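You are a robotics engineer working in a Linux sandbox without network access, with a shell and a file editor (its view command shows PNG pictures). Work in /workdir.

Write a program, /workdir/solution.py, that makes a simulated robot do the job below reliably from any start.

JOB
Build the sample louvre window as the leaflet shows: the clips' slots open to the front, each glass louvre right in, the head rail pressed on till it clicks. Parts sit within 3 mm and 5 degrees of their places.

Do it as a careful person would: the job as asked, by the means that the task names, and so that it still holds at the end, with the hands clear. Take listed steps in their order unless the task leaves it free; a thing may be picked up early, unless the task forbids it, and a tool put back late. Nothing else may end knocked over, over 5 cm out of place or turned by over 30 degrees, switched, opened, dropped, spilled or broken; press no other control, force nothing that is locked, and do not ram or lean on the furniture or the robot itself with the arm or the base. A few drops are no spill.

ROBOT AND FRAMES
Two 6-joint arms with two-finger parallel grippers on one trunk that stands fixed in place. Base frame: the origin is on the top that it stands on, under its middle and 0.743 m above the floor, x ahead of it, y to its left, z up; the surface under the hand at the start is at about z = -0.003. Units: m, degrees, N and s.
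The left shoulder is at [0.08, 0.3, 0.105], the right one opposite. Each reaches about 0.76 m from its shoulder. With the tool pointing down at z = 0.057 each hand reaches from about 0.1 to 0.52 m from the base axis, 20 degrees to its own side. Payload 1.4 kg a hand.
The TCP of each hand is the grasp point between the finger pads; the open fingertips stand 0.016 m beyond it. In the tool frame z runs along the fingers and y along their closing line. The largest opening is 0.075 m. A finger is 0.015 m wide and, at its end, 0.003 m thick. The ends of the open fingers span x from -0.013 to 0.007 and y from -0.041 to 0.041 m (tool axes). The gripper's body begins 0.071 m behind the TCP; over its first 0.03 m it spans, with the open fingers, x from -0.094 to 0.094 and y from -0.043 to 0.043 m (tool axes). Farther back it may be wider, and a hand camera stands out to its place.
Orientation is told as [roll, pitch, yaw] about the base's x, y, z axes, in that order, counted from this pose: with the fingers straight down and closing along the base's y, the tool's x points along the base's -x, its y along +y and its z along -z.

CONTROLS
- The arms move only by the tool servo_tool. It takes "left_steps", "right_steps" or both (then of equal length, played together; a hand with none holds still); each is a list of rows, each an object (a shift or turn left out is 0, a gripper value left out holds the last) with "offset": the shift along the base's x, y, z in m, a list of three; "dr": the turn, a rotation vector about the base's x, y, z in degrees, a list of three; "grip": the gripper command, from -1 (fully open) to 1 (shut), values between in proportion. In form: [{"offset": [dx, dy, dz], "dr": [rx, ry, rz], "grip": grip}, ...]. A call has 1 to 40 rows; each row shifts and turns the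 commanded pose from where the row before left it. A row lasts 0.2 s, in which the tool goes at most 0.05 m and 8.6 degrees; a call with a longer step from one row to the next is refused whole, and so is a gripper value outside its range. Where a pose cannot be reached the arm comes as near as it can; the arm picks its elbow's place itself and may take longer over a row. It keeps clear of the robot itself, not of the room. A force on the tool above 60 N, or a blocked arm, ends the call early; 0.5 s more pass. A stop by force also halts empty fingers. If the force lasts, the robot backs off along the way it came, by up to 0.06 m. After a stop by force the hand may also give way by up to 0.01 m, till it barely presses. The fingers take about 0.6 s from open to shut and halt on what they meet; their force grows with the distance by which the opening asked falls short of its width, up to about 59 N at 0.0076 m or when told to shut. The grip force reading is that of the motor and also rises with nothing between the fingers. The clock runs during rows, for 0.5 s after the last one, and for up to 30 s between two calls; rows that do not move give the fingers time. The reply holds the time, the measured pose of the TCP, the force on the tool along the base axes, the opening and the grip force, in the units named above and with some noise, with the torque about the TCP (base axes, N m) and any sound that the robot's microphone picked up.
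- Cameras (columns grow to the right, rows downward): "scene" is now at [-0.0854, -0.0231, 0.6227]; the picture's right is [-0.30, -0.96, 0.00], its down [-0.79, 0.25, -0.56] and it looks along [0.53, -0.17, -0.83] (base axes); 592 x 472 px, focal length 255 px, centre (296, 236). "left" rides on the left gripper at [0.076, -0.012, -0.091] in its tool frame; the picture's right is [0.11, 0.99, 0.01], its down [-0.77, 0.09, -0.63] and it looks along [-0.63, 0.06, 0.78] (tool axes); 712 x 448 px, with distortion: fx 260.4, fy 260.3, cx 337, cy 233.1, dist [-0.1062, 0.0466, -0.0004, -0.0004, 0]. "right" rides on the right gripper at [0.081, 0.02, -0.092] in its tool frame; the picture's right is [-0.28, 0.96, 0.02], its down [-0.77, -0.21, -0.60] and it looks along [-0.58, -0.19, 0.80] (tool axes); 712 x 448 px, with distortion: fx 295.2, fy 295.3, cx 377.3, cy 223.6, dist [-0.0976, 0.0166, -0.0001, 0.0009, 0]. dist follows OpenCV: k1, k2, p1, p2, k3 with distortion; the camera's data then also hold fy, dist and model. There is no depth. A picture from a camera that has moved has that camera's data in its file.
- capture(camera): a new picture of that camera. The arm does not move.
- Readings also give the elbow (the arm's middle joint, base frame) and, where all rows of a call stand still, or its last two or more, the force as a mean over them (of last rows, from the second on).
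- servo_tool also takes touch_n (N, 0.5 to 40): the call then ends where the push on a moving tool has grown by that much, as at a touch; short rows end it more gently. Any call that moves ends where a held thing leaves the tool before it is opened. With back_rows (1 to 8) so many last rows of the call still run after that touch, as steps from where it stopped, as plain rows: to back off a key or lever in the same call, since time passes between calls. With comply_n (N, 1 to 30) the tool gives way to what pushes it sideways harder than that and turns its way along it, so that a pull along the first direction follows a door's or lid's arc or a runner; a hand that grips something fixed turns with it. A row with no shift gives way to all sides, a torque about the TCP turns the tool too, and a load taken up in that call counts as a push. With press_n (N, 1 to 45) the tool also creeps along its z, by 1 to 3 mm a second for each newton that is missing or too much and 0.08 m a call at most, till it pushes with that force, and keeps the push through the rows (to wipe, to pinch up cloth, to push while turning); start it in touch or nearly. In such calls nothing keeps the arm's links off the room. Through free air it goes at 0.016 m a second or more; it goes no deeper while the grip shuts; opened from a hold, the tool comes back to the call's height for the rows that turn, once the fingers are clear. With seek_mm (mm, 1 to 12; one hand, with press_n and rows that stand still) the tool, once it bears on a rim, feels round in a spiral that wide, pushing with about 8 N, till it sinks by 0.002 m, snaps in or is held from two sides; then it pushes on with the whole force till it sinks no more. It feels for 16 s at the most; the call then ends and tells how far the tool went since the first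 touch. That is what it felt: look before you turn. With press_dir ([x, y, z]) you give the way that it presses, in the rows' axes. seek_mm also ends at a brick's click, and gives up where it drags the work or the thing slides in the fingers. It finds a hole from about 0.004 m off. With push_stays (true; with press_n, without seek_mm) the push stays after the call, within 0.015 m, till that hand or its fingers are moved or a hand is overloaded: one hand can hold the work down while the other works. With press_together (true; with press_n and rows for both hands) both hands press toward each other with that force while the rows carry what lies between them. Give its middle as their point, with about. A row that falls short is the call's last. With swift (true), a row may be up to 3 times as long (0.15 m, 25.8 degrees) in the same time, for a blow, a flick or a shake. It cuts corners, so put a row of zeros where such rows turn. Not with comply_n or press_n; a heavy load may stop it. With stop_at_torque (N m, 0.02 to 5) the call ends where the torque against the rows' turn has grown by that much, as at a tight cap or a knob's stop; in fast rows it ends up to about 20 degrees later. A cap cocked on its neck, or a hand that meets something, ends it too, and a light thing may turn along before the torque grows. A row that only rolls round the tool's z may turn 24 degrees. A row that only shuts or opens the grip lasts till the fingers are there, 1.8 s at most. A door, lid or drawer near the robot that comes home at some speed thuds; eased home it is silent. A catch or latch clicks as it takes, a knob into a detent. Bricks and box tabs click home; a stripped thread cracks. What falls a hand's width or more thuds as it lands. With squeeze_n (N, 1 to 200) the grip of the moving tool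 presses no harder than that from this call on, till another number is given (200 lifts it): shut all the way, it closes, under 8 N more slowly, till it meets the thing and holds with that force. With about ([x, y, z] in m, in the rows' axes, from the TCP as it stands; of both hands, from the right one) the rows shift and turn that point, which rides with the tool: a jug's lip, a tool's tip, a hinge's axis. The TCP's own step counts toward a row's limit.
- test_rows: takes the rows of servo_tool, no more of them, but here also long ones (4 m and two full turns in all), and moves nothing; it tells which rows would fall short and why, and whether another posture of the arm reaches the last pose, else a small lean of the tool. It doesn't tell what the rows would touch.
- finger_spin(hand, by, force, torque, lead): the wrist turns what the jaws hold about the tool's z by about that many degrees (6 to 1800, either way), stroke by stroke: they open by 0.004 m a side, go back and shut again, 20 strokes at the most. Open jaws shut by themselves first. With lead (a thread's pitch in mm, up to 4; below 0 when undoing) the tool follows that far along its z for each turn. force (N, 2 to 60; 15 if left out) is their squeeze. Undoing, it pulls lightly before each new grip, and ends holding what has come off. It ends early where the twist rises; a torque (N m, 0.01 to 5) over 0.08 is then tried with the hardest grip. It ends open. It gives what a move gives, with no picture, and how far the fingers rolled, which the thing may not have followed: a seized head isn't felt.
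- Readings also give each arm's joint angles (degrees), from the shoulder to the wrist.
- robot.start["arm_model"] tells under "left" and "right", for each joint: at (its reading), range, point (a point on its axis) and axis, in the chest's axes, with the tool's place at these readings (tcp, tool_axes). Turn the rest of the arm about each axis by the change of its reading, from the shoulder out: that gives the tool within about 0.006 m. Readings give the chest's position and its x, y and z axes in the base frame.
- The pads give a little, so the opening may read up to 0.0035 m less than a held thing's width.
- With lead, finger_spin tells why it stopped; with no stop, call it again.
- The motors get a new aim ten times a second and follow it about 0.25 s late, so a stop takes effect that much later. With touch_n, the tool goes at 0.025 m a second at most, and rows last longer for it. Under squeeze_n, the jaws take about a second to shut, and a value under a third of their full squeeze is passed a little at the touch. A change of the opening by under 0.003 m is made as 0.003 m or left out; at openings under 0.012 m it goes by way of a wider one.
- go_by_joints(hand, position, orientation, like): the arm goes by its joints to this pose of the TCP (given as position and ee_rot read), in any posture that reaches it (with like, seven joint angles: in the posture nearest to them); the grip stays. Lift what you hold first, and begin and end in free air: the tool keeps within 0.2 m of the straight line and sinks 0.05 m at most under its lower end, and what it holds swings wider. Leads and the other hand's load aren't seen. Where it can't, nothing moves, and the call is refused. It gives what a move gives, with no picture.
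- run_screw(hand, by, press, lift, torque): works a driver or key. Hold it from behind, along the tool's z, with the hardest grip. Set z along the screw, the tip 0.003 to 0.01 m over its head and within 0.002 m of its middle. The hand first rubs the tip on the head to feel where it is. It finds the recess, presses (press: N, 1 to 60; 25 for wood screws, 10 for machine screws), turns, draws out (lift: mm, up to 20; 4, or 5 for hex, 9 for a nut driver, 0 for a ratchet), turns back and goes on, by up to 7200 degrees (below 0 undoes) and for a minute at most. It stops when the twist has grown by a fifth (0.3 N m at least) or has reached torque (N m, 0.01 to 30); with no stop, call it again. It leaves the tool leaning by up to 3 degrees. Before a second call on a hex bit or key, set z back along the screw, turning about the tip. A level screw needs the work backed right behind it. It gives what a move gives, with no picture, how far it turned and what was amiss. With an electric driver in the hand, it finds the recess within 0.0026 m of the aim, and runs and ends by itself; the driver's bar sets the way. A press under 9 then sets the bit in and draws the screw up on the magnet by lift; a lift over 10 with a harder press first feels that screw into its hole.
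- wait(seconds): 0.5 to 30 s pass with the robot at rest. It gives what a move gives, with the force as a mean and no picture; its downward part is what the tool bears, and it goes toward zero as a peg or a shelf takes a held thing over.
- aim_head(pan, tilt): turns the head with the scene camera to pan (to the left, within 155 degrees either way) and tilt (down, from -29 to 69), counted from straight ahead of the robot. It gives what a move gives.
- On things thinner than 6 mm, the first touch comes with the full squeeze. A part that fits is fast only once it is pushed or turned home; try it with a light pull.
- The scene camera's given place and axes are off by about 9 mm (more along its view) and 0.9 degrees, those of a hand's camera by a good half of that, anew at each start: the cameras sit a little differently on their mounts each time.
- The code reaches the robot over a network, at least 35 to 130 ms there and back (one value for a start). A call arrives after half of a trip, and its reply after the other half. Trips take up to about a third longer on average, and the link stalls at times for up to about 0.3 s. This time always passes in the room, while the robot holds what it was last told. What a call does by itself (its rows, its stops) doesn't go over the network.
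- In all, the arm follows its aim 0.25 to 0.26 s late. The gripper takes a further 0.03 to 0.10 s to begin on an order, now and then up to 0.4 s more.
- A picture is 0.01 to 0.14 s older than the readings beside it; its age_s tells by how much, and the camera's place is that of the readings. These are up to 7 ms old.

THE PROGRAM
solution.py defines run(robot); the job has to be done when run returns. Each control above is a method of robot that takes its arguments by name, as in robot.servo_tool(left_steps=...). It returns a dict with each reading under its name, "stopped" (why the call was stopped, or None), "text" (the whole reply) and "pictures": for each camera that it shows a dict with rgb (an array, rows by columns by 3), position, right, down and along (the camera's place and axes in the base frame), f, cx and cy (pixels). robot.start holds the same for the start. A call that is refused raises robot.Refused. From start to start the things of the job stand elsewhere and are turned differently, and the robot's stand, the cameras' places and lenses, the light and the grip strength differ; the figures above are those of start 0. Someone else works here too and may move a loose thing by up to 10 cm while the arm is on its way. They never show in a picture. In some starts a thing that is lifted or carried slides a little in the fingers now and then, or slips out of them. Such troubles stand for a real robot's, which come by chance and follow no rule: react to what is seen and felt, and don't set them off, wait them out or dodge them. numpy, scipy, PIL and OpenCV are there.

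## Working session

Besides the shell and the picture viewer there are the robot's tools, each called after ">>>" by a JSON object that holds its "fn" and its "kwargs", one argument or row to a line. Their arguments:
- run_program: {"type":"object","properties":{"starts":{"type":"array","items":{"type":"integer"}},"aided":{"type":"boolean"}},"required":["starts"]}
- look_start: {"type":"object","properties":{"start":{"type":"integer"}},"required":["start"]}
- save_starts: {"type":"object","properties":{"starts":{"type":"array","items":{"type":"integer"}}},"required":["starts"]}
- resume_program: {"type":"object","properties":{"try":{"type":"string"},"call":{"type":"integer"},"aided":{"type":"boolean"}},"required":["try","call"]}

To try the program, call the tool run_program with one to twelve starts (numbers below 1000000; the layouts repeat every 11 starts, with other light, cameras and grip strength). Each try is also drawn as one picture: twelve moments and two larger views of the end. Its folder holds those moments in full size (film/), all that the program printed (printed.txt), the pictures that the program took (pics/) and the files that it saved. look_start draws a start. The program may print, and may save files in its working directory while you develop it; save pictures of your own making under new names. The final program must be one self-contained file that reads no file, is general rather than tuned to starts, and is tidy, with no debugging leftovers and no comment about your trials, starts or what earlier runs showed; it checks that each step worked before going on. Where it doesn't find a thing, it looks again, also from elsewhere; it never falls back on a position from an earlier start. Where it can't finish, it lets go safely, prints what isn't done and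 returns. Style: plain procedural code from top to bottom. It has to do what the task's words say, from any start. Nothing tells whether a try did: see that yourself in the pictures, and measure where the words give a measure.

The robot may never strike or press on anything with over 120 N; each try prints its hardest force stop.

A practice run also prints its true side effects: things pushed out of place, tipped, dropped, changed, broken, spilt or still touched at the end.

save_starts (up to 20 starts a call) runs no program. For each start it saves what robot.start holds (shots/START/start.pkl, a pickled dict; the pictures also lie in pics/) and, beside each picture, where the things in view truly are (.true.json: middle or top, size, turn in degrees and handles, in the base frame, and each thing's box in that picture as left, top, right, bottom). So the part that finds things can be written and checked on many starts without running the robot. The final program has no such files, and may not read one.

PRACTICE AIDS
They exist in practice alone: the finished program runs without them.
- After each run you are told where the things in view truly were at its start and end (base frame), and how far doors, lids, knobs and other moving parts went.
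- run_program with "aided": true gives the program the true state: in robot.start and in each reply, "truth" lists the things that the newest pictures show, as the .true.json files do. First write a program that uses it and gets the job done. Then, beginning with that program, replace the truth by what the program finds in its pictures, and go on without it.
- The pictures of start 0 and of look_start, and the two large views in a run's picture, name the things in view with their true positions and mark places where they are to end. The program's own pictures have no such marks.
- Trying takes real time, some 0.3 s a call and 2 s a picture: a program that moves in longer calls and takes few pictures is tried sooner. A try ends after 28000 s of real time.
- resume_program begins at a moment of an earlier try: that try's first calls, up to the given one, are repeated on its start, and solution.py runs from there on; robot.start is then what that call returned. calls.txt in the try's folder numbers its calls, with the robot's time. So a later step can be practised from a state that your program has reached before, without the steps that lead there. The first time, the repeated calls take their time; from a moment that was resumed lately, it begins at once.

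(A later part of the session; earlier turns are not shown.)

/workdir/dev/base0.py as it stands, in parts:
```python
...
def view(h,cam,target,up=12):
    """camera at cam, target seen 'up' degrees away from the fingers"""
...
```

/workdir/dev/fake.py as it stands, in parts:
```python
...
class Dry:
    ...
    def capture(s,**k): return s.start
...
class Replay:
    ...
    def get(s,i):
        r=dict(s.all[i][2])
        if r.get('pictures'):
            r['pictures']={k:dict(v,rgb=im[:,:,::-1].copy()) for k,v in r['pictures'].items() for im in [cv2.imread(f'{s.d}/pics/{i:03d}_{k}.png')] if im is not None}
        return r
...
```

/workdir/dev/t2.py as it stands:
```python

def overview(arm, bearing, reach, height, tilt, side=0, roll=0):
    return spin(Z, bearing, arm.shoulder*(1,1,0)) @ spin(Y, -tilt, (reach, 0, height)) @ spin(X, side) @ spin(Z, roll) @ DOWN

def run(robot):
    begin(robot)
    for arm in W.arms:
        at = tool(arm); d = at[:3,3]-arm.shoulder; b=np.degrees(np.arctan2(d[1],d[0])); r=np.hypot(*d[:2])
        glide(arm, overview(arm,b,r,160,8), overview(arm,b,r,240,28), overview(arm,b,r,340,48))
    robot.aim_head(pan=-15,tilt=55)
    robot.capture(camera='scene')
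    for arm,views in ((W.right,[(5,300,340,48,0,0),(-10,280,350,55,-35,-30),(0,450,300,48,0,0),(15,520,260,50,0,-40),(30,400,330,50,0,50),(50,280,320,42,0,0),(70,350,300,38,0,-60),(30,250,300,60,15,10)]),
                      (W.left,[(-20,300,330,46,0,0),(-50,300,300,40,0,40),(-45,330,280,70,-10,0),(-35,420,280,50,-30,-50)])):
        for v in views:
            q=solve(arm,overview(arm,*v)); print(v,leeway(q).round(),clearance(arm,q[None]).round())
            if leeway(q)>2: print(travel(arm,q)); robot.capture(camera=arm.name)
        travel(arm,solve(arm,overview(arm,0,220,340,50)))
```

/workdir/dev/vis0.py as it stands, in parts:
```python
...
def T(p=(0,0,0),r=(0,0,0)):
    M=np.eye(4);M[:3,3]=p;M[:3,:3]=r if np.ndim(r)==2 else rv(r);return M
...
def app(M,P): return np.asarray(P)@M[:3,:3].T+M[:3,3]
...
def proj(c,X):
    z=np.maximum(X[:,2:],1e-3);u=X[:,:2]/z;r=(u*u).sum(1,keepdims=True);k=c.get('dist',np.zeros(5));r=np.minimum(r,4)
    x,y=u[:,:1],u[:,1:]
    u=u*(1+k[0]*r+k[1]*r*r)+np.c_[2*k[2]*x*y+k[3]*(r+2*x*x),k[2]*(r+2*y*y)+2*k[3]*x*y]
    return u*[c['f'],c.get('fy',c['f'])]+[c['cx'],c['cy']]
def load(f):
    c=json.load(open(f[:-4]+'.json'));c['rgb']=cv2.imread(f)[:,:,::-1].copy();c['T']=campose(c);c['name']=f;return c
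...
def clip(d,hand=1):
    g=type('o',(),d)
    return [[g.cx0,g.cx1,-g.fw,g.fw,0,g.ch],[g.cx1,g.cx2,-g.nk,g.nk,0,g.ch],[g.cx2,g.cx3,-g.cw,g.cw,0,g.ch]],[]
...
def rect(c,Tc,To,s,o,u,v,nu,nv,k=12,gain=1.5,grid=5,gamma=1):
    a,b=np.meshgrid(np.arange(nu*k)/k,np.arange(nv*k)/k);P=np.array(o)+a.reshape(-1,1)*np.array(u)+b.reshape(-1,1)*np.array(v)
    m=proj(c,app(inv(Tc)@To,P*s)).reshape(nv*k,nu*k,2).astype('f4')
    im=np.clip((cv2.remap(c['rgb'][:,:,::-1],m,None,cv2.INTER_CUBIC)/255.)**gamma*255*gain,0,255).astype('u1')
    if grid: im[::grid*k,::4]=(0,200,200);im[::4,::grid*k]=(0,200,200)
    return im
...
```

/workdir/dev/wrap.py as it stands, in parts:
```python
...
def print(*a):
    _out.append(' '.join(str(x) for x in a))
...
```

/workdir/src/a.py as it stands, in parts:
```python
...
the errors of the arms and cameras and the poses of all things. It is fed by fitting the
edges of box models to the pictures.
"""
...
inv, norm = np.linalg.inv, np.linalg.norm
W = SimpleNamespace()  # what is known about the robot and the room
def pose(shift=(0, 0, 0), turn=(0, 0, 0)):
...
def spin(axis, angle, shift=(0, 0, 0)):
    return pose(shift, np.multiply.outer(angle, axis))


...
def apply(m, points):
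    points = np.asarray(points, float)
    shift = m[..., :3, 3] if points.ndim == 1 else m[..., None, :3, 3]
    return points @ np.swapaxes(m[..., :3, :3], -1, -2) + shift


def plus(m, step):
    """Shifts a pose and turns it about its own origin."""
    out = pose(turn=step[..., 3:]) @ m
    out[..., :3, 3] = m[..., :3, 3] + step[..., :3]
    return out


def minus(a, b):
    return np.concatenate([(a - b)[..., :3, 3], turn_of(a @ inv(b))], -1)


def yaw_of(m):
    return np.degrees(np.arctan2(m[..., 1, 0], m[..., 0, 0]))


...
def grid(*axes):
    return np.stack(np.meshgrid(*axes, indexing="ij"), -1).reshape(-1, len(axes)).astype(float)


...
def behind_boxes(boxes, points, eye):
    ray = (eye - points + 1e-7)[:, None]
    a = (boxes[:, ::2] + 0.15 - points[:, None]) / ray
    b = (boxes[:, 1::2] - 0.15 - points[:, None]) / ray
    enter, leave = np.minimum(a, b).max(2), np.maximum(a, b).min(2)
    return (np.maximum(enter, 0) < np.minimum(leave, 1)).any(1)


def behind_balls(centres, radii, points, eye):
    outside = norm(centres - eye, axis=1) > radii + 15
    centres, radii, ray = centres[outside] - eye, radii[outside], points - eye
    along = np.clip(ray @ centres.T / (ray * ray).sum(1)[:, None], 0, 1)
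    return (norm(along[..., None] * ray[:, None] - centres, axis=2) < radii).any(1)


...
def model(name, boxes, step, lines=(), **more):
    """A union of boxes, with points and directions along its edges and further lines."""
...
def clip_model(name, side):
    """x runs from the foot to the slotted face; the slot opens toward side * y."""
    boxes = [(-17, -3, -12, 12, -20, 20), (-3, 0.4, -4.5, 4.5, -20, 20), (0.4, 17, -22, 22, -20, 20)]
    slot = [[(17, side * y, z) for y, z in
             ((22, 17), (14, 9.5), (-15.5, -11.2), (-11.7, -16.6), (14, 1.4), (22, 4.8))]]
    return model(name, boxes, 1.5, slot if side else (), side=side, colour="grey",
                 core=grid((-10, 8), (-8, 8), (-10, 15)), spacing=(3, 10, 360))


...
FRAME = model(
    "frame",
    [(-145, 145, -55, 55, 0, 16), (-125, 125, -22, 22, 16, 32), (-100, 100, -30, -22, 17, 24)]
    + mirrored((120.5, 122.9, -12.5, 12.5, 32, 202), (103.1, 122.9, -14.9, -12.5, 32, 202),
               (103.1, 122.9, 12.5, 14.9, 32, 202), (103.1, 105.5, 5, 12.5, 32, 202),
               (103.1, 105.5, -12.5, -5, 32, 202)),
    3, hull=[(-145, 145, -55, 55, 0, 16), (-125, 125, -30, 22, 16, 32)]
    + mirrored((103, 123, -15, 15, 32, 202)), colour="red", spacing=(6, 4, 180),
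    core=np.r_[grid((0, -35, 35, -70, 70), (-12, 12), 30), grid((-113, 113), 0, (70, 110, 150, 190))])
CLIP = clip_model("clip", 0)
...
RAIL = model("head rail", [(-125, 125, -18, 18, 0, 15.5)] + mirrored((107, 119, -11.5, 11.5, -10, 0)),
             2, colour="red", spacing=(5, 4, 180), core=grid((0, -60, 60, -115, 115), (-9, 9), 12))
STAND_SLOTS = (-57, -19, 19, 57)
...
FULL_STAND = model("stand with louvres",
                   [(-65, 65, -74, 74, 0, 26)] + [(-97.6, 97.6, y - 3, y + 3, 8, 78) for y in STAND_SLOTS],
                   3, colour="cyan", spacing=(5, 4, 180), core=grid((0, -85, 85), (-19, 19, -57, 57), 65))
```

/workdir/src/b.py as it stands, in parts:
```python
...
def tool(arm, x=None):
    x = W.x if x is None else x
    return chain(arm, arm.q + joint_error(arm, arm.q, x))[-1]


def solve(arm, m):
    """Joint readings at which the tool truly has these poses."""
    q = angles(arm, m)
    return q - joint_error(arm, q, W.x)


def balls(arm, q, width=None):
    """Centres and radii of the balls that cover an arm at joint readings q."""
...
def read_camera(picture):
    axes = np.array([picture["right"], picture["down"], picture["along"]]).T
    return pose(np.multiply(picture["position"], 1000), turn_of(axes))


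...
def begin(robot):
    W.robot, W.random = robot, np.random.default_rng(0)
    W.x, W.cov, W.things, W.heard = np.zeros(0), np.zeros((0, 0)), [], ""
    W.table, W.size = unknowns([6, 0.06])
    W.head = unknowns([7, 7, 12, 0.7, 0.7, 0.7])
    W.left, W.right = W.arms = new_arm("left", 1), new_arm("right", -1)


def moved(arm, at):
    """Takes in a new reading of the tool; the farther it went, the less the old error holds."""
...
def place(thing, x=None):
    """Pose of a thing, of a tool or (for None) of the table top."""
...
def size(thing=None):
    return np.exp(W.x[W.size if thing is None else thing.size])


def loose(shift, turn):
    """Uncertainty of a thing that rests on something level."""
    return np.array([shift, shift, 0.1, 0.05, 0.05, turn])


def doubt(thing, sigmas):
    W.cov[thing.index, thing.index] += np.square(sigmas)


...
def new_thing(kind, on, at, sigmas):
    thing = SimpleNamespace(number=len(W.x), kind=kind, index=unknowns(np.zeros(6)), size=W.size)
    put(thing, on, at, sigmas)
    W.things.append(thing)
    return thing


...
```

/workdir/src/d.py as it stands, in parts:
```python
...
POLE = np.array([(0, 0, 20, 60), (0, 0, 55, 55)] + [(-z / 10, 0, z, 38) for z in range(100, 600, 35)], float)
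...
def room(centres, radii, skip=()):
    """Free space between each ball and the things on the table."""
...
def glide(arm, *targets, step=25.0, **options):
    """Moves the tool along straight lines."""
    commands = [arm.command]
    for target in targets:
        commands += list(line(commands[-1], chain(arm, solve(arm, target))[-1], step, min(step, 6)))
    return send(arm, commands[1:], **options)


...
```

View /workdir/dev/a.png

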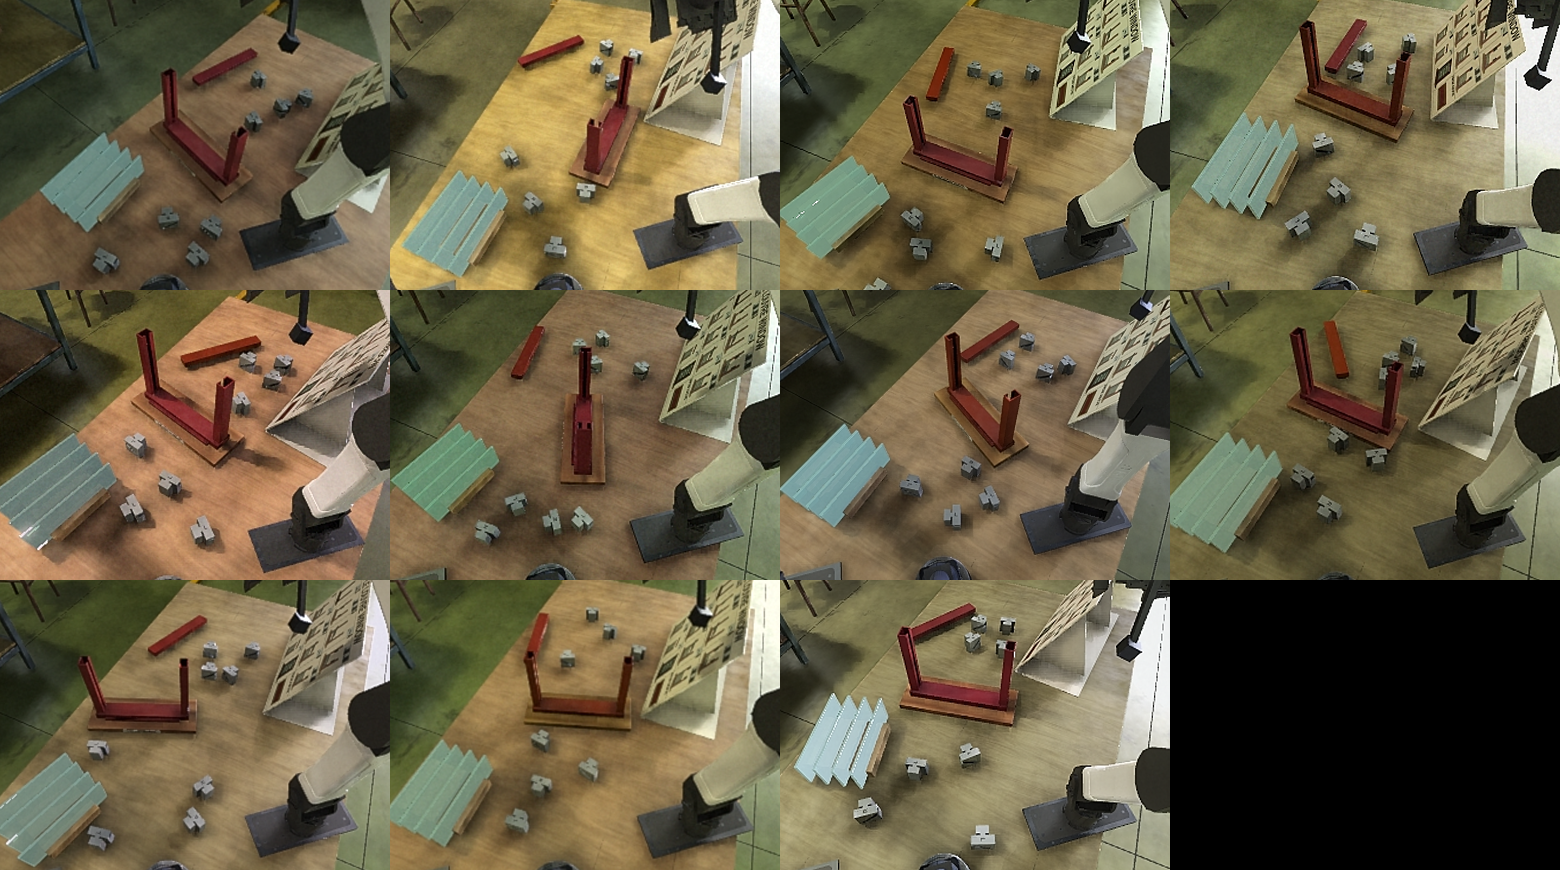

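```bash
cd /workdir; cat > src/c.py <<'E'


# ------------------------------------------------------------------ seeing


def take(arm):
    """A picture from that hand (or, for None, the head), with its edges and colours."""
    name = arm.name if arm else "scene"
    picture = W.robot.capture(camera=name)["pictures"][name]
    lens = np.array([[picture["f"], 0, picture["cx"]],
                     [0, picture.get("fy", picture["f"]), picture["cy"]], [0, 0, 1]])
    rgb = np.ascontiguousarray(picture["rgb"], np.uint8)
    maps = cv2.initUndistortRectifyMap(lens, np.array(picture.get("dist", np.zeros(5))), None, lens,
                                       rgb.shape[1::-1], cv2.CV_32FC1)
    rgb = cv2.remap(rgb, *maps, cv2.INTER_CUBIC, borderMode=cv2.BORDER_REPLICATE)
    shot = SimpleNamespace(arm=arm, at=read_camera(picture), lens=lens, last=np.array(rgb.shape[1::-1]) - 1,
                           tone=cv2.GaussianBlur(np.sqrt(rgb + np.float32(8)), (0, 0), 0.6))
    if arm:
        moved(arm, shot.at @ inv(arm.mount))

    soft = cv2.GaussianBlur(shot.tone, (0, 0), 0.6)
    gx, gy = cv2.Sobel(soft, -1, 1, 0), cv2.Sobel(soft, -1, 0, 1)
    angle = np.arctan2(2 * (gx * gy).sum(2), (gx * gx - gy * gy).sum(2)) / 2
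    strength = np.sqrt((gx * gx + gy * gy).sum(2)) * 125
    faint = float(np.clip(1.6 * np.median(strength), 130, 260))
    edges = cv2.Canny(np.int16(strength * np.cos(angle)), np.int16(strength * np.sin(angle)),
                      faint, 1.7 * faint, L2gradient=True) > 0
    shot.faint = faint / 1000
    shot.to_edge = np.array([
        cv2.distanceTransform(np.uint8(~edges | (abs(np.sin(angle - a)) > 0.28)), cv2.DIST_L2, 3)
        for a in np.arange(12) * np.pi / 12])

    r, g, b = 2 * np.log(soft).transpose(2, 0, 1)
    shot.colours = {"red": np.clip((r - g - 0.55) / 0.3, 0, 1),
                    "cyan": np.clip(((g + b) / 2 - r + 0.02) / 0.1, 0, 1),
                    "grey": np.clip(np.minimum(0.4 - abs(r - b), 0.27 - abs(r - g + 0.03)) / 0.15, 0, 1),
                    "pale": np.clip((g - np.median(g) + 0.5) / 0.5, 0, 1)}
    return shot


def camera(shot, x=None):
    x = W.x if x is None else x
    at, i = (tool(shot.arm, x) @ shot.arm.mount, shot.arm.bracket) if shot.arm else (shot.at, W.head)
    return at @ pose(x[..., i[:3]], x[..., i[3:]])


def relative(shot, thing, x):
    """Pose of a thing before the camera, as if it had its nominal size."""
    m = inv(camera(shot, x)) @ place(thing, x)
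    m[..., :3, 3] /= np.exp(x[..., thing.size, None])
    return m


def pixels(shot, points):
    return points[..., :2] / np.maximum(points[..., 2:], 1) * np.diag(shot.lens)[:2] + shot.lens[:2, 2]


def outline(shot, m, kind, which):
    """Pixels of a model's edge points, and the edges' normals there."""
    at = pixels(shot, apply(m, kind.points[which]))
    along = pixels(shot, apply(m, kind.points[which] + 0.1 * kind.directions[which])) - at
    return at, along[..., ::-1] * (1, -1) / (norm(along, axis=-1, keepdims=True) + 1e-9)


def lookup(shot, image, at, *layer):
    u, v = np.moveaxis(np.clip(at + 0.5, 0, shot.last).astype(int), -1, 0)
    return image[(*layer, v, u)]


def in_picture(shot, at):
    return ((at > 3) & (at < shot.last - 3)).all(-1)


def nearness(shot, at, normals, reach):
    """1 on an edge that runs the same way, falling to 0 at so many pixels from it."""
    layer = np.round(np.arctan2(normals[..., 1], normals[..., 0]) * 12 / np.pi).astype(int) % 12
    near = np.maximum(1 - lookup(shot, shot.to_edge, at, layer) / reach, 0)
    return np.where(in_picture(shot, at), near, 0.2)


def covered(points, eye, but=None, arms=None):
    """Which points lie behind the arms, the head's pole or things other than this one."""
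    hidden = behind_balls(POLE[:-3, :3], POLE[:-3, 3] - 8, points, eye)
    for arm in W.arms if arms is None else arms:
        centres, radii = balls(arm, arm.q)
        hidden |= behind_balls(centres, radii + (0 if but and but.on is arm else 3), points, eye)
    for thing in W.things:
        if thing is not but:
            back, s = inv(place(thing)), size(thing)
            hidden |= behind_boxes(thing.kind.hull, apply(back, points) / s, apply(back, eye) / s)
    return hidden


def in_view(shot, thing, m):
    """Indices of the edge points that the picture should show, some 3 pixels apart."""
    kind, lens = thing.kind, camera(shot)
    at = pixels(shot, apply(m, kind.points))
    i = np.flatnonzero(in_picture(shot, at) & (apply(m, kind.points)[:, 2] > 25))
    i = i[~behind_boxes(kind.boxes, kind.points[i], inv(m)[:3, 3])]
    i = i[np.unique(np.c_[at[i] // 3, kind.directions[i]], axis=0, return_index=True)[1]]
    return i[~covered(apply(lens, apply(m, kind.points[i]) * size(thing)), lens[:3, 3], thing)]


def edge_offsets(shot, at, normals, reach):
    """Offset and strength of the best edge along each normal, to a fraction of a pixel."""
    steps = np.arange(-reach - 1, reach + 1.1, 0.5)
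    across = at[:, None] + steps[:, None] * normals[:, None]
    profile = sum(cv2.remap(shot.tone, np.float32(across + side * normals[:, None, ::-1] * (1, -1)), None,
                            cv2.INTER_CUBIC, borderMode=cv2.BORDER_REPLICATE) for side in (-1.3, 0, 1.3)) / 3
    slope = norm(profile[:, 2:] - profile[:, :-2], axis=2)
    steps, a, b, c = steps[2:-2], slope[:, :-2], slope[:, 1:-1], slope[:, 2:]
    merit = ((b >= a) & (b > c) & (b > shot.faint)) * np.minimum(b, 0.8) * np.exp(-0.85 * (steps / reach) ** 2)
    best = np.arange(len(at)), merit.argmax(1)
    a, b, c = a[best], b[best], c[best]
    return steps[best[1]] + (a - c) / 4 / np.minimum(a - 2 * b + c, -1e-6), b * (merit[best] > 0)


def rough_fit(shot, kind, m, cov, which):
    """Searches the poses that the uncertainty allows for the one nearest to the edges."""
    which = W.random.permutation(which)[:200]
    at, normals = outline(shot, m, kind, which)
    root, tries = np.linalg.cholesky(cov), W.random.normal(size=(2000, 6))
    spread = np.median(norm(outline(shot, plus(m, tries[:30] @ root.T), kind, which)[0] - at, axis=2))
    if spread < 1.5:
        return m
    tries = tries[:int(200 * spread)]
    for reach in np.geomspace(np.clip(spread, 3, 12), 2, int(np.clip(spread, 5, 12))):
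        at = pixels(shot, apply(plus(m, tries @ root.T), kind.points[which]))
        merit = nearness(shot, at, normals, reach).mean(1) - 0.002 * (tries ** 2).sum(1)
        best = tries[np.argsort(-merit)[:30]]
        scatter = W.random.normal(size=(390, 30)) @ (best - best.mean(0)) / 10
        tries = np.r_[best[:5], np.tile(best, (13, 1)) + scatter]
    return plus(m, root @ best[0])


def fit(shot, thing, expected, cov):
    """Lays a thing's edges on the picture. None if too little of it is in view."""
    kind, which = thing.kind, in_view(shot, thing, expected)
    if len(which) < 25:
        return None
    m = rough_fit(shot, kind, expected, cov, which)
    which = in_view(shot, thing, m)
    if len(which) < 25:
        return None
    for reach in (3, 2, 2, 1.5):
        at, normals = outline(shot, m, kind, which)
        offsets, strength = edge_offsets(shot, at, normals, reach)
        nudged = pixels(shot, apply(plus(m, np.eye(6) / 100), kind.points[which]))
        slopes, step = ((nudged - at) * normals).sum(2) * 100, np.zeros(6)
        for _ in range(4):
            miss = offsets - step @ slopes
            weights = np.minimum(strength / 0.6, 1) ** 2 / (1 + (miss * 4 / reach) ** 2) * 6
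            weights *= min(1, (60 / len(which)) ** 0.75)
            information = slopes * weights @ slopes.T
            step = np.linalg.solve(information + inv(cov),
                                   slopes @ (weights * offsets) - inv(cov) @ minus(m, expected))
        m = plus(m, step)
    miss = offsets - step @ slopes
    return SimpleNamespace(pose=m, information=information, pull=slopes @ (weights * miss), count=len(which),
                           match=np.mean((strength > 0) * np.exp(-(miss / 0.7) ** 2)))


def linearised(shot, thing, x):
    m = relative(shot, thing, x)
    return m, minus(relative(shot, thing, x + np.eye(len(x)) / 1000), m).T * 1000


MODEL_ERROR = np.diag(np.square([0.15, 0.15, 0.3, 0.1, 0.1, 0.1]))
GOOD_MATCH = 0.45


def observe(shot, thing, sigmas=None):
    """Corrects the estimate by one thing in a picture, allowing for a move of that size.

    True if the thing is there, False if it isn't, None if its place is out of view.
    """
    expected, slopes = linearised(shot, thing, W.x)
    cov = slopes @ W.cov @ slopes.T + 4 * MODEL_ERROR
    found = fit(shot, thing, expected, cov)
    if found is None:
        return None
    if sigmas is not None:
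        shifts = slopes[:, thing.index] * sigmas
        other = fit(shot, thing, expected, cov + shifts @ shifts.T)
        found = other if other and other.match > found.match + 0.03 else found
    surprise = minus(found.pose, expected)
    surprise = surprise @ inv(cov) @ surprise
    trace(shot, thing, found, surprise)  # dev
    if found.match < GOOD_MATCH or (surprise > 25 and sigmas is None):
        return False
    if surprise > 15 and sigmas is not None:
        doubt(thing, sigmas)

    soften = inv(np.eye(6) + found.information @ MODEL_ERROR)
    information, x = soften @ found.information, W.x
    for _ in range(3):
        m, slopes = linearised(shot, thing, x)
        gain = W.cov @ slopes.T @ inv(np.eye(6) + information @ slopes @ W.cov @ slopes.T)
        x = W.x + gain @ (soften @ found.pull + information @ (minus(found.pose, m) + slopes @ (x - W.x)))
    cov = W.cov - gain @ information @ slopes @ W.cov
    W.x, W.cov = x, (cov + cov.T) / 2
    return True


def likeness(shot, kind, poses, scale, reach):
    """How well edges and colour agree with a thing of this kind at each of the poses."""
    m = inv(camera(shot)) @ poses
    m[:, :3, 3] /= scale
    which = np.arange(0, len(kind.points), len(kind.points) / 150).astype(int)
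    eyes = inv(m)[:, :3, 3]
    _, first, group = np.unique(np.round(eyes / norm(eyes, axis=1)[:, None] * 5) @ (1, 11, 121),
                                return_index=True, return_inverse=True)
    shown = np.array([~behind_boxes(kind.boxes, kind.points[which], eye) for eye in eyes[first]])[group]
    edges = (nearness(shot, *outline(shot, m, kind, which), reach) * shown).sum(1) / (shown.sum(1) + 1)
    return edges * (0.5 + lookup(shot, shot.colours[kind.colour], pixels(shot, apply(m, kind.core))).mean(1) / 2)


def resting(kind, spots, yaws, face=np.eye(4), scale=None):
    """Poses of a thing that lies on the table, turned onto that face."""
    low = apply(face, kind.corners)[:, 2].min() * (scale or size())
    return place(None) @ spin(Z, yaws, np.insert(np.asarray(spots, float), 2, -low, -1)) @ face


def find(shot, kind, face=np.eye(4), scale=None, most=1):
    """The likeliest poses of things of this kind on the free table, with their likeness."""
    scale, lens = scale or size(), camera(shot)
    step, turn, period = kind.spacing
    spots = grid(np.arange(0, 860, step), np.arange(-700, 360, step))
    inner = apply(resting(kind, (0, 0), 0, face, scale), kind.core[0] * scale)[2]
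    points = np.insert(spots, 2, inner, 1)
    at = pixels(shot, apply(inv(lens), points))
    points = points[in_picture(shot, at) & (lookup(shot, shot.colours[kind.colour], at) > 0.4)]
    points = points[room(points, np.zeros(len(points))) > 8]
    spots, tries, tints = points[~covered(points, lens[:3, 3]), :2], [], []
    for yaw in range(0, period, turn):
        core = apply(resting(kind, (0, 0), yaw, face, scale), kind.core * scale)
        at = pixels(shot, apply(inv(lens), core + np.insert(spots, 2, 0, 1)[:, None]))
        ring = np.c_[(core[:, :2] * kind.halo), core[:, 2] * 0]
        out = pixels(shot, apply(inv(lens), ring + np.insert(spots, 2, 0, 1)[:, None]))
        colour = shot.colours[kind.colour]
        tints += list(lookup(shot, colour, at).mean(1) - 0.5 * lookup(shot, colour, out).mean(1))
        tries += list(np.insert(spots, 2, yaw, 1))
    tries, results = np.reshape(tries, (-1, 3))[np.argsort(tints)[::-1][:6000 * most]], []

    def rate(t, reach):
        return likeness(shot, kind, resting(kind, t[:, :2], t[:, 2], face, scale), scale, reach)

    merit = np.concatenate([[]] + [rate(tries[i:i + 3000], 4) for i in range(0, len(tries), 3000)])
    while len(tries) and len(results) < 2 * most:
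        best = tries[merit.argmax()]
        far = norm(tries[:, :2] - best[:2], axis=1) > 36
        tries, merit = tries[far], merit[far]
        for width in (1, 0.5, 0.25):
            near = best + np.r_[[(0, 0, 0)], W.random.normal(size=(150, 3)) * (step, step, turn) * width]
            rates = rate(near, 2.5)
            best = near[rates.argmax()]
        results.append((rates.max(), resting(kind, best[:2], best[2], face, scale)))
    return sorted(results, key=lambda result: -result[0])
E
python - <<'E'
s=open('/workdir/src/a.py').read()
s=s.replace('spacing=(3, 10, 360))','spacing=(3, 10, 360), halo=4.5)').replace('spacing=(6, 4, 180),','spacing=(6, 4, 180), halo=3,').replace('spacing=(5, 4, 180),','spacing=(5, 4, 180), halo=3,')
open('/workdir/src/a.py','w').write(s)
E
cat > dev/env.py <<'E'
import json,time,sys
exec(open('dev/fake.py').read())
for _f in sorted(glob.glob('src/*.py')):exec(compile(open(_f).read(),_f,'exec'))
np.set_printoptions(precision=2,suppress=True,linewidth=170)
def trace(*a):pass
def truth(s):
    D={}
    for f in glob.glob(f'shots/{s}/pics/*.true.json'):
        for t in json.load(open(f))['things']: D[(t['name'],tuple(t['centre']))]=t
    return list(D.values())
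def loadpic(f):
    c=json.load(open(f[:-4]+'.json'));c['rgb']=cv2.imread(f)[:,:,::-1].copy();return c
def draw(shot,z=1,things=None,gamma=.8):
    im=cv2.resize((np.clip((shot.tone[:,:,::-1]**2-8)/255,0,1)**gamma*255).astype('u1'),None,fx=z,fy=z,interpolation=cv2.INTER_CUBIC)
    for t in W.things if things is None else things:
        m=relative(shot,t,W.x)
        for u in outline(shot,m,t.kind,in_view(shot,t,m))[0]:cv2.circle(im,tuple(np.round((u+.5)*z-.5).astype(int).tolist()),0 if z<3 else 1,(0,255,255),-1)
    return im
def tile(ims,cols):
    H=max(i.shape[0] for i in ims);w=max(i.shape[1] for i in ims);M=np.zeros((-(-len(ims)//cols)*H,cols*w,3),'u1')
    for k,i in enumerate(ims):M[k//cols*H:k//cols*H+i.shape[0],k%cols*w:k%cols*w+i.shape[1]]=i
    cv2.imwrite('dev/a.png',M)
def vs(at,tr,key,per):
    t=min([t for t in tr if key in t['name']],key=lambda t:norm(np.array(t['centre'][:2])*1e3-at[:2,3]))
    return round(norm(np.array(t['centre'][:2])*1e3-at[:2,3])),round((yaw_of(at)-t['yaw']-180*('right' in t['name'])+per/2)%per-per/2)
E
cat > dev/v1.py <<'E'
exec(open('dev/env.py').read())
exec(open('dev/t2.py').read())
for s in range(22,33):
    R=Dry(s);begin(R);tr=truth(s);t0=time.time()
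    for arm in W.arms:
        at = tool(arm); d = at[:3,3]-arm.shoulder; b=np.degrees(np.arctan2(d[1],d[0])); r=np.hypot(*d[:2]);glide(arm, overview(arm,b,r,340,48))
    R.capture=lambda camera:{'pictures':{'scene':loadpic(sorted(glob.glob(f'runs/009_start{s}/pics/*scene.png'))[-1])}}
    shot=take(None);o=[s]
    def trace(shot,t,f,su):o.append(f'[{f.match:.2f} {su:.0f}]')
    for kind,key in((FRAME,'frame'),(FULL_STAND,'stand'),(RAIL,'rail')):
        r=find(shot,kind);t=new_thing(kind,None,r[0][1],loose(20,4));o+=[key]+[f'{a:.2f}' for a,b in r];observe(shot,t);o+=[vs(place(t),tr,key,180)]
    print(*o,'s',(size()-[t for t in tr if 'frame' in t['name']][0]['size'][0]/.29).round(3))
    print('    ',*[f'{a:.2f}{vs(b,tr,"clip",360)}'.replace(' ','') for a,b in find(shot,CLIP,most=8)[:10]],round(time.time()-t0,1))
E
python dev/v1.py
```

```text
22 frame 0.48 0.33 [0.72 5] (7, 1) stand 0.58 0.37 [0.48 3] (30, 0) rail 0.70 0.55 [0.79 0] (13, 0) s -0.017
     0.63(349,-47) 0.61(5,-3) 0.60(6,-7) 0.60(402,-40) 0.54(6,3) 0.53(6,-138) 0.50(548,-11) 0.47(22,3) 0.44(12,-102) 0.43(14,16) 5.7
23 frame 0.50 0.45 [0.71 4] (7, 1) stand 0.75 0.56 [0.87 1] (1, 1) rail 0.79 0.58 [0.89 1] (9, 1) s -0.015
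     0.64(6,-2) 0.61(11,0) 0.53(9,-5) 0.51(3,-4) 0.48(490,-165) 0.47(12,7) 0.46(1,-109) 0.44(9,-4) 0.44(228,-83) 0.41(305,101) 4.2
24 frame 0.41 0.34 [0.78 6] (9, 0) stand 0.46 0.28 [0.86 1] (10, 0) rail 0.74 0.57 [0.88 0] (8, 0) s 0.003
     0.65(7,-4) 0.64(615,-39) 0.63(596,139) 0.62(10,-2) 0.62(347,-57) 0.56(10,10) 0.55(6,3) 0.52(314,115) 0.50(100,-101) 0.49(5,0) 4.5
25 frame 0.47 0.39 [0.84 8] (4, 0) stand 0.65 0.43 [0.87 2] (7, 0) rail 0.64 0.54 [0.86 0] (6, 0) s -0.004
     0.70(6,0) 0.66(5,3) 0.64(7,1) 0.63(3,-1) 0.60(6,-2) 0.52(3,-8) 0.46(283,151) 0.40(288,25) 0.39(3,1) 0.36(218,-139) 5.0
26 frame 0.64 0.51 [0.71 4] (8, 0) stand 0.79 0.55 [0.91 1] (5, 0) rail 0.82 0.59 [0.83 0] (7, 0) s -0.005
     0.64(5,1) 0.60(6,-2) 0.58(7,-1) 0.57(4,10) 0.57(7,3) 0.55(5,-2) 0.52(383,-23) 0.50(5,-4) 0.48(522,160) 0.46(132,-77) 4.2
27 frame 0.64 0.52 [0.73 2] (5, -1) stand 0.77 0.56 [0.94 1] (7, 0) rail 0.75 0.58 [0.83 0] (6, 0) s 0.006
     0.60(1,1) 0.55(402,126) 0.53(385,135) 0.52(7,-3) 0.50(2,172) 0.50(8,-158) 0.49(3,8) 0.48(561,-53) 0.45(303,124) 0.43(253,111) 4.4
28 frame 0.58 0.44 [0.77 3] (16, 0) stand 0.79 0.52 [0.91 1] (14, 0) rail 0.72 0.56 [0.90 0] (14, 0) s -0.006
     0.62(17,12) 0.60(615,-22) 0.59(14,-7) 0.59(14,-2) 0.59(19,-180) 0.59(14,-3) 0.57(14,2) 0.57(15,2) 0.55(122,-55) 0.48(140,-69) 4.8
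29 frame 0.56 0.47 [0.81 3] (5, 1) stand 0.53 0.40 [0.92 1] (8, 0) rail 0.78 0.62 [0.87 1] (8, 0) s -0.01
     0.68(641,-17) 0.61(4,-4) 0.60(5,0) 0.59(4,-2) 0.58(5,0) 0.57(493,-15) 0.50(547,-11) 0.49(4,-9) 0.47(2,105) 0.47(589,167) 4.5
30 frame 0.48 0.37 [0.76 2] (4, 1) stand 0.78 0.57 [0.92 1] (6, 0) rail 0.82 0.66 [0.84 0] (5, 1) s 0.002
     0.71(571,130) 0.69(536,-49) 0.64(3,-2) 0.59(1,-5) 0.56(5,7) 0.51(2,3) 0.51(3,3) 0.50(492,129) 0.49(4,3) 0.49(390,-78) 4.7
31 frame 0.39 0.25 [0.76 2] (4, -1) stand 0.54 0.41 [0.89 2] (8, 0) rail 0.61 0.53 [0.67 1] (5, 1) s 0.018
     0.70(562,122) 0.57(4,2) 0.55(5,-3) 0.55(8,6) 0.54(16,-143) 0.50(523,-53) 0.47(381,99) 0.45(303,173) 0.45(306,50) 0.44(16,-160) 4.3
32 frame 0.64 0.55 [0.82 1] (14, 0) stand 0.67 0.50 [0.71 1] (14, 1) rail 0.67 0.56 [0.91 0] (19, 0) s 0.011
     0.66(10,0) 0.61(17,-1) 0.60(19,-4) 0.60(612,82) 0.59(11,-3) 0.55(18,12) 0.54(560,-94) 0.53(12,-1) 0.46(25,27) 0.46(226,76) 5.6
```

```bash
cd /workdir; cat > dev/v2.py <<'E'
exec(open('dev/vis0.py').read())
C,O,s,D=pickle.load(open('dev/m1.pkl','rb'))
t=[t for t in truth(0) if t['name']=='leaflet'][0];print(t)
L=T([.264,-.601,-.003],[0,0,128]);ims=[]
for c in C:
  if c.get('h') in('left','right'):
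    B=L@T([0,-.0955,.001],[-27,0,0]);u=proj(c,app(inv(c['Tt'])@B,[[0,0,.15]]))[0]
    if 50<u[0]<660 and 30<u[1]<420:
        ims.append(rect(c,c['Tt'],B,.001,[-230,0,320],[1,0,0],[0,0,-1],460,340,k=1,grid=20,gain=1.2))
print(len(ims));ims=(ims*6)[:6];cv2.imwrite('dev/a.png',np.vstack([np.hstack(ims[:3]),np.hstack(ims[3:])]))
E
python dev/v2.py
```

```text
{'name': 'leaflet', 'centre': [0.264, -0.601, 0.129], 'size': [0.421, 0.193, 0.266], 'yaw': 128.0, 'tilt': 0, 'foot_top_z': [-0.003, 0.262]}
6
```

View /workdir/dev/a.png

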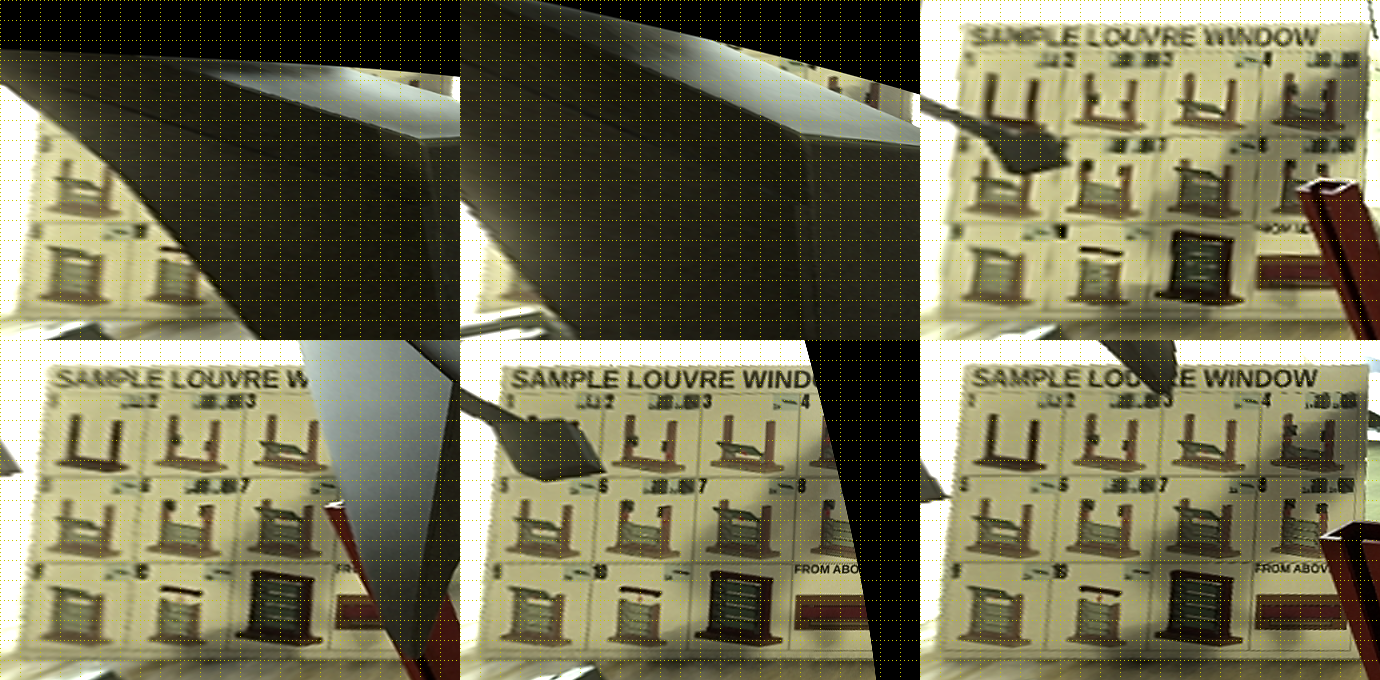

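```bash
cd /workdir; cat > dev/v2.py <<'E'
exec(open('dev/vis0.py').read())
C,O,s,D=pickle.load(open('dev/m1.pkl','rb'))
L=T([.264,-.601,-.003],[0,0,128]);ims=[]
for c in C:
  if c.get('h') in('left','right'):
    B=L@T([0,-.0955,.001],[-35,0,0]);u=proj(c,app(inv(c['Tt'])@B,[[0,0,.15]]))[0]
    if 50<u[0]<660 and 30<u[1]<420:
        ims.append(rect(c,c['Tt'],B,.001,[-240,0,340],[1,0,0],[0,0,-1],480,360,k=1,grid=20,gain=1.2))
a=ims[5];ims=[]
for s in range(22,31):
    t=[t for t in truth(s) if t['name']=='leaflet'][0];k=t['size'][0]/.421
    B=T(t['centre'][:2]+[t['foot_top_z'][0]],[0,0,t['yaw']])@T([0,-.0955*k,.001],[-35,0,0])
    c=load(sorted(glob.glob(f'runs/009_start{s}/pics/*left.png'))[-1])
    ims.append(rect(c,c['T'],B,.002*k,[-120,0,180],[1,0,0],[0,0,-1],240,180,k=1,grid=0,gain=1.2))
cv2.imwrite('dev/a.png',np.hstack([a,np.vstack([np.hstack(ims[:4]),np.hstack(ims[4:8])])]))
E
python dev/v2.py
```

```text
(no output)
```

View /workdir/dev/a.png

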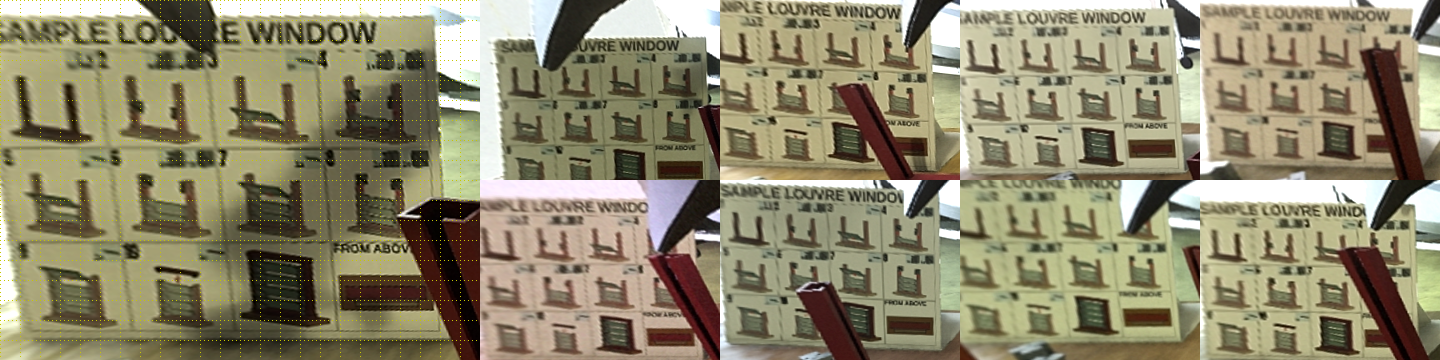

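```bash
cd /workdir; python - <<'E'
s=open('src/a.py').read()
s=s.replace('spacing=(3, 10, 360), halo=4.5)','spacing=(3, 10, 360),\n                 halo=apply(spin(Z, np.arange(0, 360, 30)), (50, 0, 10)))')
s=s.replace('spacing=(6, 4, 180), halo=3,','spacing=(6, 4, 180),\n    halo=grid((-150, 150), (-45, 45), (50, 120, 190)),')
s=s.replace('spacing=(5, 4, 180), halo=3, core=grid((0, -60','spacing=(5, 4, 180), halo=np.r_[grid((-90, 0, 90), (-40, 40), 20), grid((-145, 145), (-9, 0, 9), 20)],\n             core=grid((0, -60')
s=s.replace('spacing=(5, 4, 180), halo=3, core=grid((0, -85, 85), (-19, 19, -57, 57), 65))','spacing=(5, 4, 180), core=grid((0, -88, 88), (-19, 19, -57, 57), (68, 35)),\n                   halo=np.r_[grid((-120, 120), STAND_SLOTS, 50), grid((-60, 0, 60), (-95, 95), 50)])')
s+='''# The leaflet is a board that leans back, with four by three panels; the last two are dark.
LEAFLET = model(
    "leaflet", [(-210, 210, 0, 2, 0, 305)], 6,
    [[(x, 0, 8), (x, 0, 277)] for x in (-103, 0, 103)] + [[(-205, 0, z), (205, 0, z)] for z in (96, 187)],
    hull=[(-210, 210, 0, 100, 0, 305)], colour="ink", spacing=(8, 4, 360),
    core=np.r_[grid((50, 35, 65, 135, 155, 175), 0, (50, 40)), grid((-152, -50), 0, 40),
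               grid((-152, -50, 52, 155), 0, 125), grid((-150, -75, 0, 75), 0, 290)],
    halo=np.r_[grid((-195, -103, 0, 103, 195), 0, (125, 150, 215, 245)), grid((-195, -103, -5), 0, (30, 60))])
LEAN = spin(X, -30)
'''
open('src/a.py','w').write(s)
s=open('src/c.py').read()
a=s.index('    r, g, b = 2 * np.log');b=s.index('def camera(')
s=s[:a]+'''    r, g, b = 2 * np.log(soft).transpose(2, 0, 1)
    hue = np.dstack([r - g, g - b])
    ahead = pixels(shot, apply(inv(camera(shot)), grid(range(100, 600, 15), range(-400, 50, 15), 0)))
    ahead = np.r_[ahead[in_picture(shot, ahead)], [shot.last / 2]]
    table = np.clip(2 - norm((hue - np.median(lookup(shot, hue, ahead), 0)) * (10, 6), axis=2), 0, 1)
    grey = np.clip(np.minimum(0.45 - abs(r - b), 0.3 - abs(r - g + 0.03)) / 0.15, 0, 1)
    shot.colours = {"grey": (grey * (1 - table / 2), table)}
    for colour, level in (("red", (r - g - 0.55) / 0.3), ("cyan", ((g + b) / 2 - r + 0.02) / 0.1),
                          ("ink", (cv2.blur(g, (31, 31)) - cv2.blur(g, (3, 3))) / 0.4)):
        shot.colours[colour] = np.clip(level, 0, 1), 1 - np.clip(level, 0, 1)
    return shot


'''+s[b:]
a=s.index('def likeness(')
s=s[:a]+'''def resting(kind, spots, yaws, face=np.eye(4), scale=None):
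    """Poses of a thing that lies on the table, turned onto that face."""
    low = apply(face, kind.corners)[:, 2].min() * (scale or size())
    return place(None) @ spin(Z, yaws, np.insert(np.asarray(spots, float), 2, -low, -1)) @ face


def tint(shot, kind, face, scale, tries):
    """How well the colours on and round a thing fit, for each try (x, y, yaw)."""
    m = inv(camera(shot)) @ spin(Z, tries[:, 2], tries * (1, 1, 0))
    core = apply(resting(kind, (0, 0), 0, face, scale), kind.core * scale)
    on, beside = (lookup(shot, colour, pixels(shot, apply(m, points))).mean(1)
                  for colour, points in zip(shot.colours[kind.colour], (core, kind.halo * scale)))
    return on * (0.3 + 0.7 * beside)


def likeness(shot, kind, face, scale, tries, reach):
    """How well edges and colours fit, for each try (x, y, yaw)."""
    m = inv(camera(shot)) @ resting(kind, tries[:, :2], tries[:, 2], face, scale)
    m[:, :3, 3] /= scale
    which = np.linspace(0, len(kind.points) - 1, 150).astype(int)
    eyes = inv(m)[:, :3, 3]
    _, first, group = np.unique(np.round(eyes / norm(eyes, axis=1)[:, None] * 5) @ (1, 11, 121),
                                return_index=True, return_inverse=True)
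    shown = np.array([~behind_boxes(kind.boxes, kind.points[which], eye) for eye in eyes[first]])[group]
    edges = (nearness(shot, *outline(shot, m, kind, which), reach) * shown).sum(1) / (shown.sum(1) + 1)
    return edges * np.sqrt(tint(shot, kind, face, scale, tries))


def find(shot, kind, face=np.eye(4), scale=None, most=2):
    """The likeliest poses of things of this kind on the free table, with their likeness."""
    scale, lens = scale or size(), camera(shot)
    step, turn, period = kind.spacing
    height = apply(resting(kind, (0, 0), 0, face, scale), kind.core[0] * scale)[2]
    points = grid(range(0, 860, step), range(-800, 360, step), height)
    at = pixels(shot, apply(inv(lens), points))
    points = points[in_picture(shot, at) & (lookup(shot, shot.colours[kind.colour][0], at) > 0.4)]
    points = points[room(points, np.zeros(len(points))) > 8]
    points = points[~covered(points, lens[:3, 3])]
    if not len(points):
        return []
    yaws = np.arange(0, period, turn)
    tries = points[:, None] - apply(spin(Z, yaws) @ face, kind.core[0] * scale)
    tries[..., 2] = yaws
    tries, results, what = tries.reshape(-1, 3), [], (shot, kind, face, scale)
    merit = np.concatenate([tint(*what, part) for part in np.array_split(tries, 10)])
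    tries = tries[np.argsort(-merit)[:3000 * most]]
    merit = np.concatenate([likeness(*what, part, 4) for part in np.array_split(tries, most)])
    while len(tries) and len(results) < most:
        best = tries[merit.argmax()]
        far = norm(tries[:, :2] - best[:2], axis=1) > 34
        tries, merit = tries[far], merit[far]
        for width in (1, 0.5, 0.25):
            near = best + np.r_[[(0, 0, 0)], W.random.normal(size=(150, 3)) * (step, step, turn) * width]
            rates = likeness(*what, near, 2.5)
            best = near[rates.argmax()]
        results.append((rates.max(), resting(kind, best[:2], best[2], face, scale)))
    return sorted(results, key=lambda result: -result[0])
'''
open('src/c.py','w').write(s)
s=open('src/a.py').read()
a=s.index('    along = np.clip(ray @');b=s.index('# -----',a)
s=s[:a]+'''    dots, lengths = ray @ centres.T, (ray * ray).sum(1)[:, None]
    along = np.clip(dots / lengths, 0, 1)
    return (along * (along * lengths - 2 * dots) + (centres ** 2).sum(1) < radii ** 2).any(1)


'''+s[b:]
open('src/a.py','w').write(s)
s=open('dev/v1.py').read()
s=s[:s.index("    print(*o")]+'''    r=max([(a,k,b) for k in(.92,.96,1,1.04,1.08) for a,b in find(shot,LEAFLET,LEAN,k,1)],key=lambda r:r[0])
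    print(*o[5:10],'leaf',round(r[0],2),vs(r[2]@inv(LEAN)@pose((0,96,0)),tr,'leaf',360),*[f'{a:.2f}'[1:]+('' if vs(b,tr,"clip",360)[0]<25 else 'X') for a,b in find(shot,CLIP,most=10)],round(time.time()-t0,1))
'''
open('dev/v1.py','w').write(s)
E
python dev/v1.py
```

```text
(8, 1) stand 0.60 0.35 [0.66 2] leaf 0.26 (525, -152) .60 .59 .53 .51 .49X .48 .47 .45 .25X .23X 7.4
(11, 1) stand 0.75 0.50 [0.85 1] leaf 0.38 (22, 2) .61 .58 .47 .46 .45 .38 .36 .32X .30X .27X 5.9
(9, 0) stand 0.46 0.27 [0.87 1] leaf 0.46 (11, 0) .66 .62 .55 .52 .47 .38X .37X .32X .28X .23X 6.5
(6, 0) stand 0.63 0.39 [0.87 2] leaf 0.46 (17, -1) .67 .59 .58 .57 .55X .55 .36 .34X .32X .31X 6.7
(9, 0) stand 0.80 0.46 [0.90 1] leaf 0.34 (469, -93) .62 .59 .59 .57 .55 .53 .49 .42 .34X .21X 6.7
(4, -1) stand 0.78 0.50 [0.94 1] leaf 0.43 (6, 0) .59 .51 .51 .46 .42 .35 .34X .30X .22X .20X 6.5
(15, 0) stand 0.80 0.50 [0.91 1] leaf 0.34 (10, 0) .57 .57 .57 .56 .56 .54 .51 .51 .39X .30X 6.4
(3, 1) stand 0.58 0.34 [0.91 1] leaf 0.47 (4, 0) .58 .56X .54 .46X .43 .41 .36 .35 .29X .27X 5.5
(4, 1) stand 0.76 0.49 [0.91 2] leaf 0.46 (10, 0) .61 .54 .53 .52 .52 .45X .45 .42 .32X .29X 5.9
(5, -1) stand 0.56 0.37 [0.89 2] leaf 0.51 (15, 0) .55 .54 .53 .50 .49X .42 .41 .40 .35X .32X 5.2
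(15, 0) stand 0.67 0.42 [0.71 1] leaf 0.26 (379, 5) .62 .62 .52 .52 .52X .48 .45 .44X .40X .39X 6.7
```

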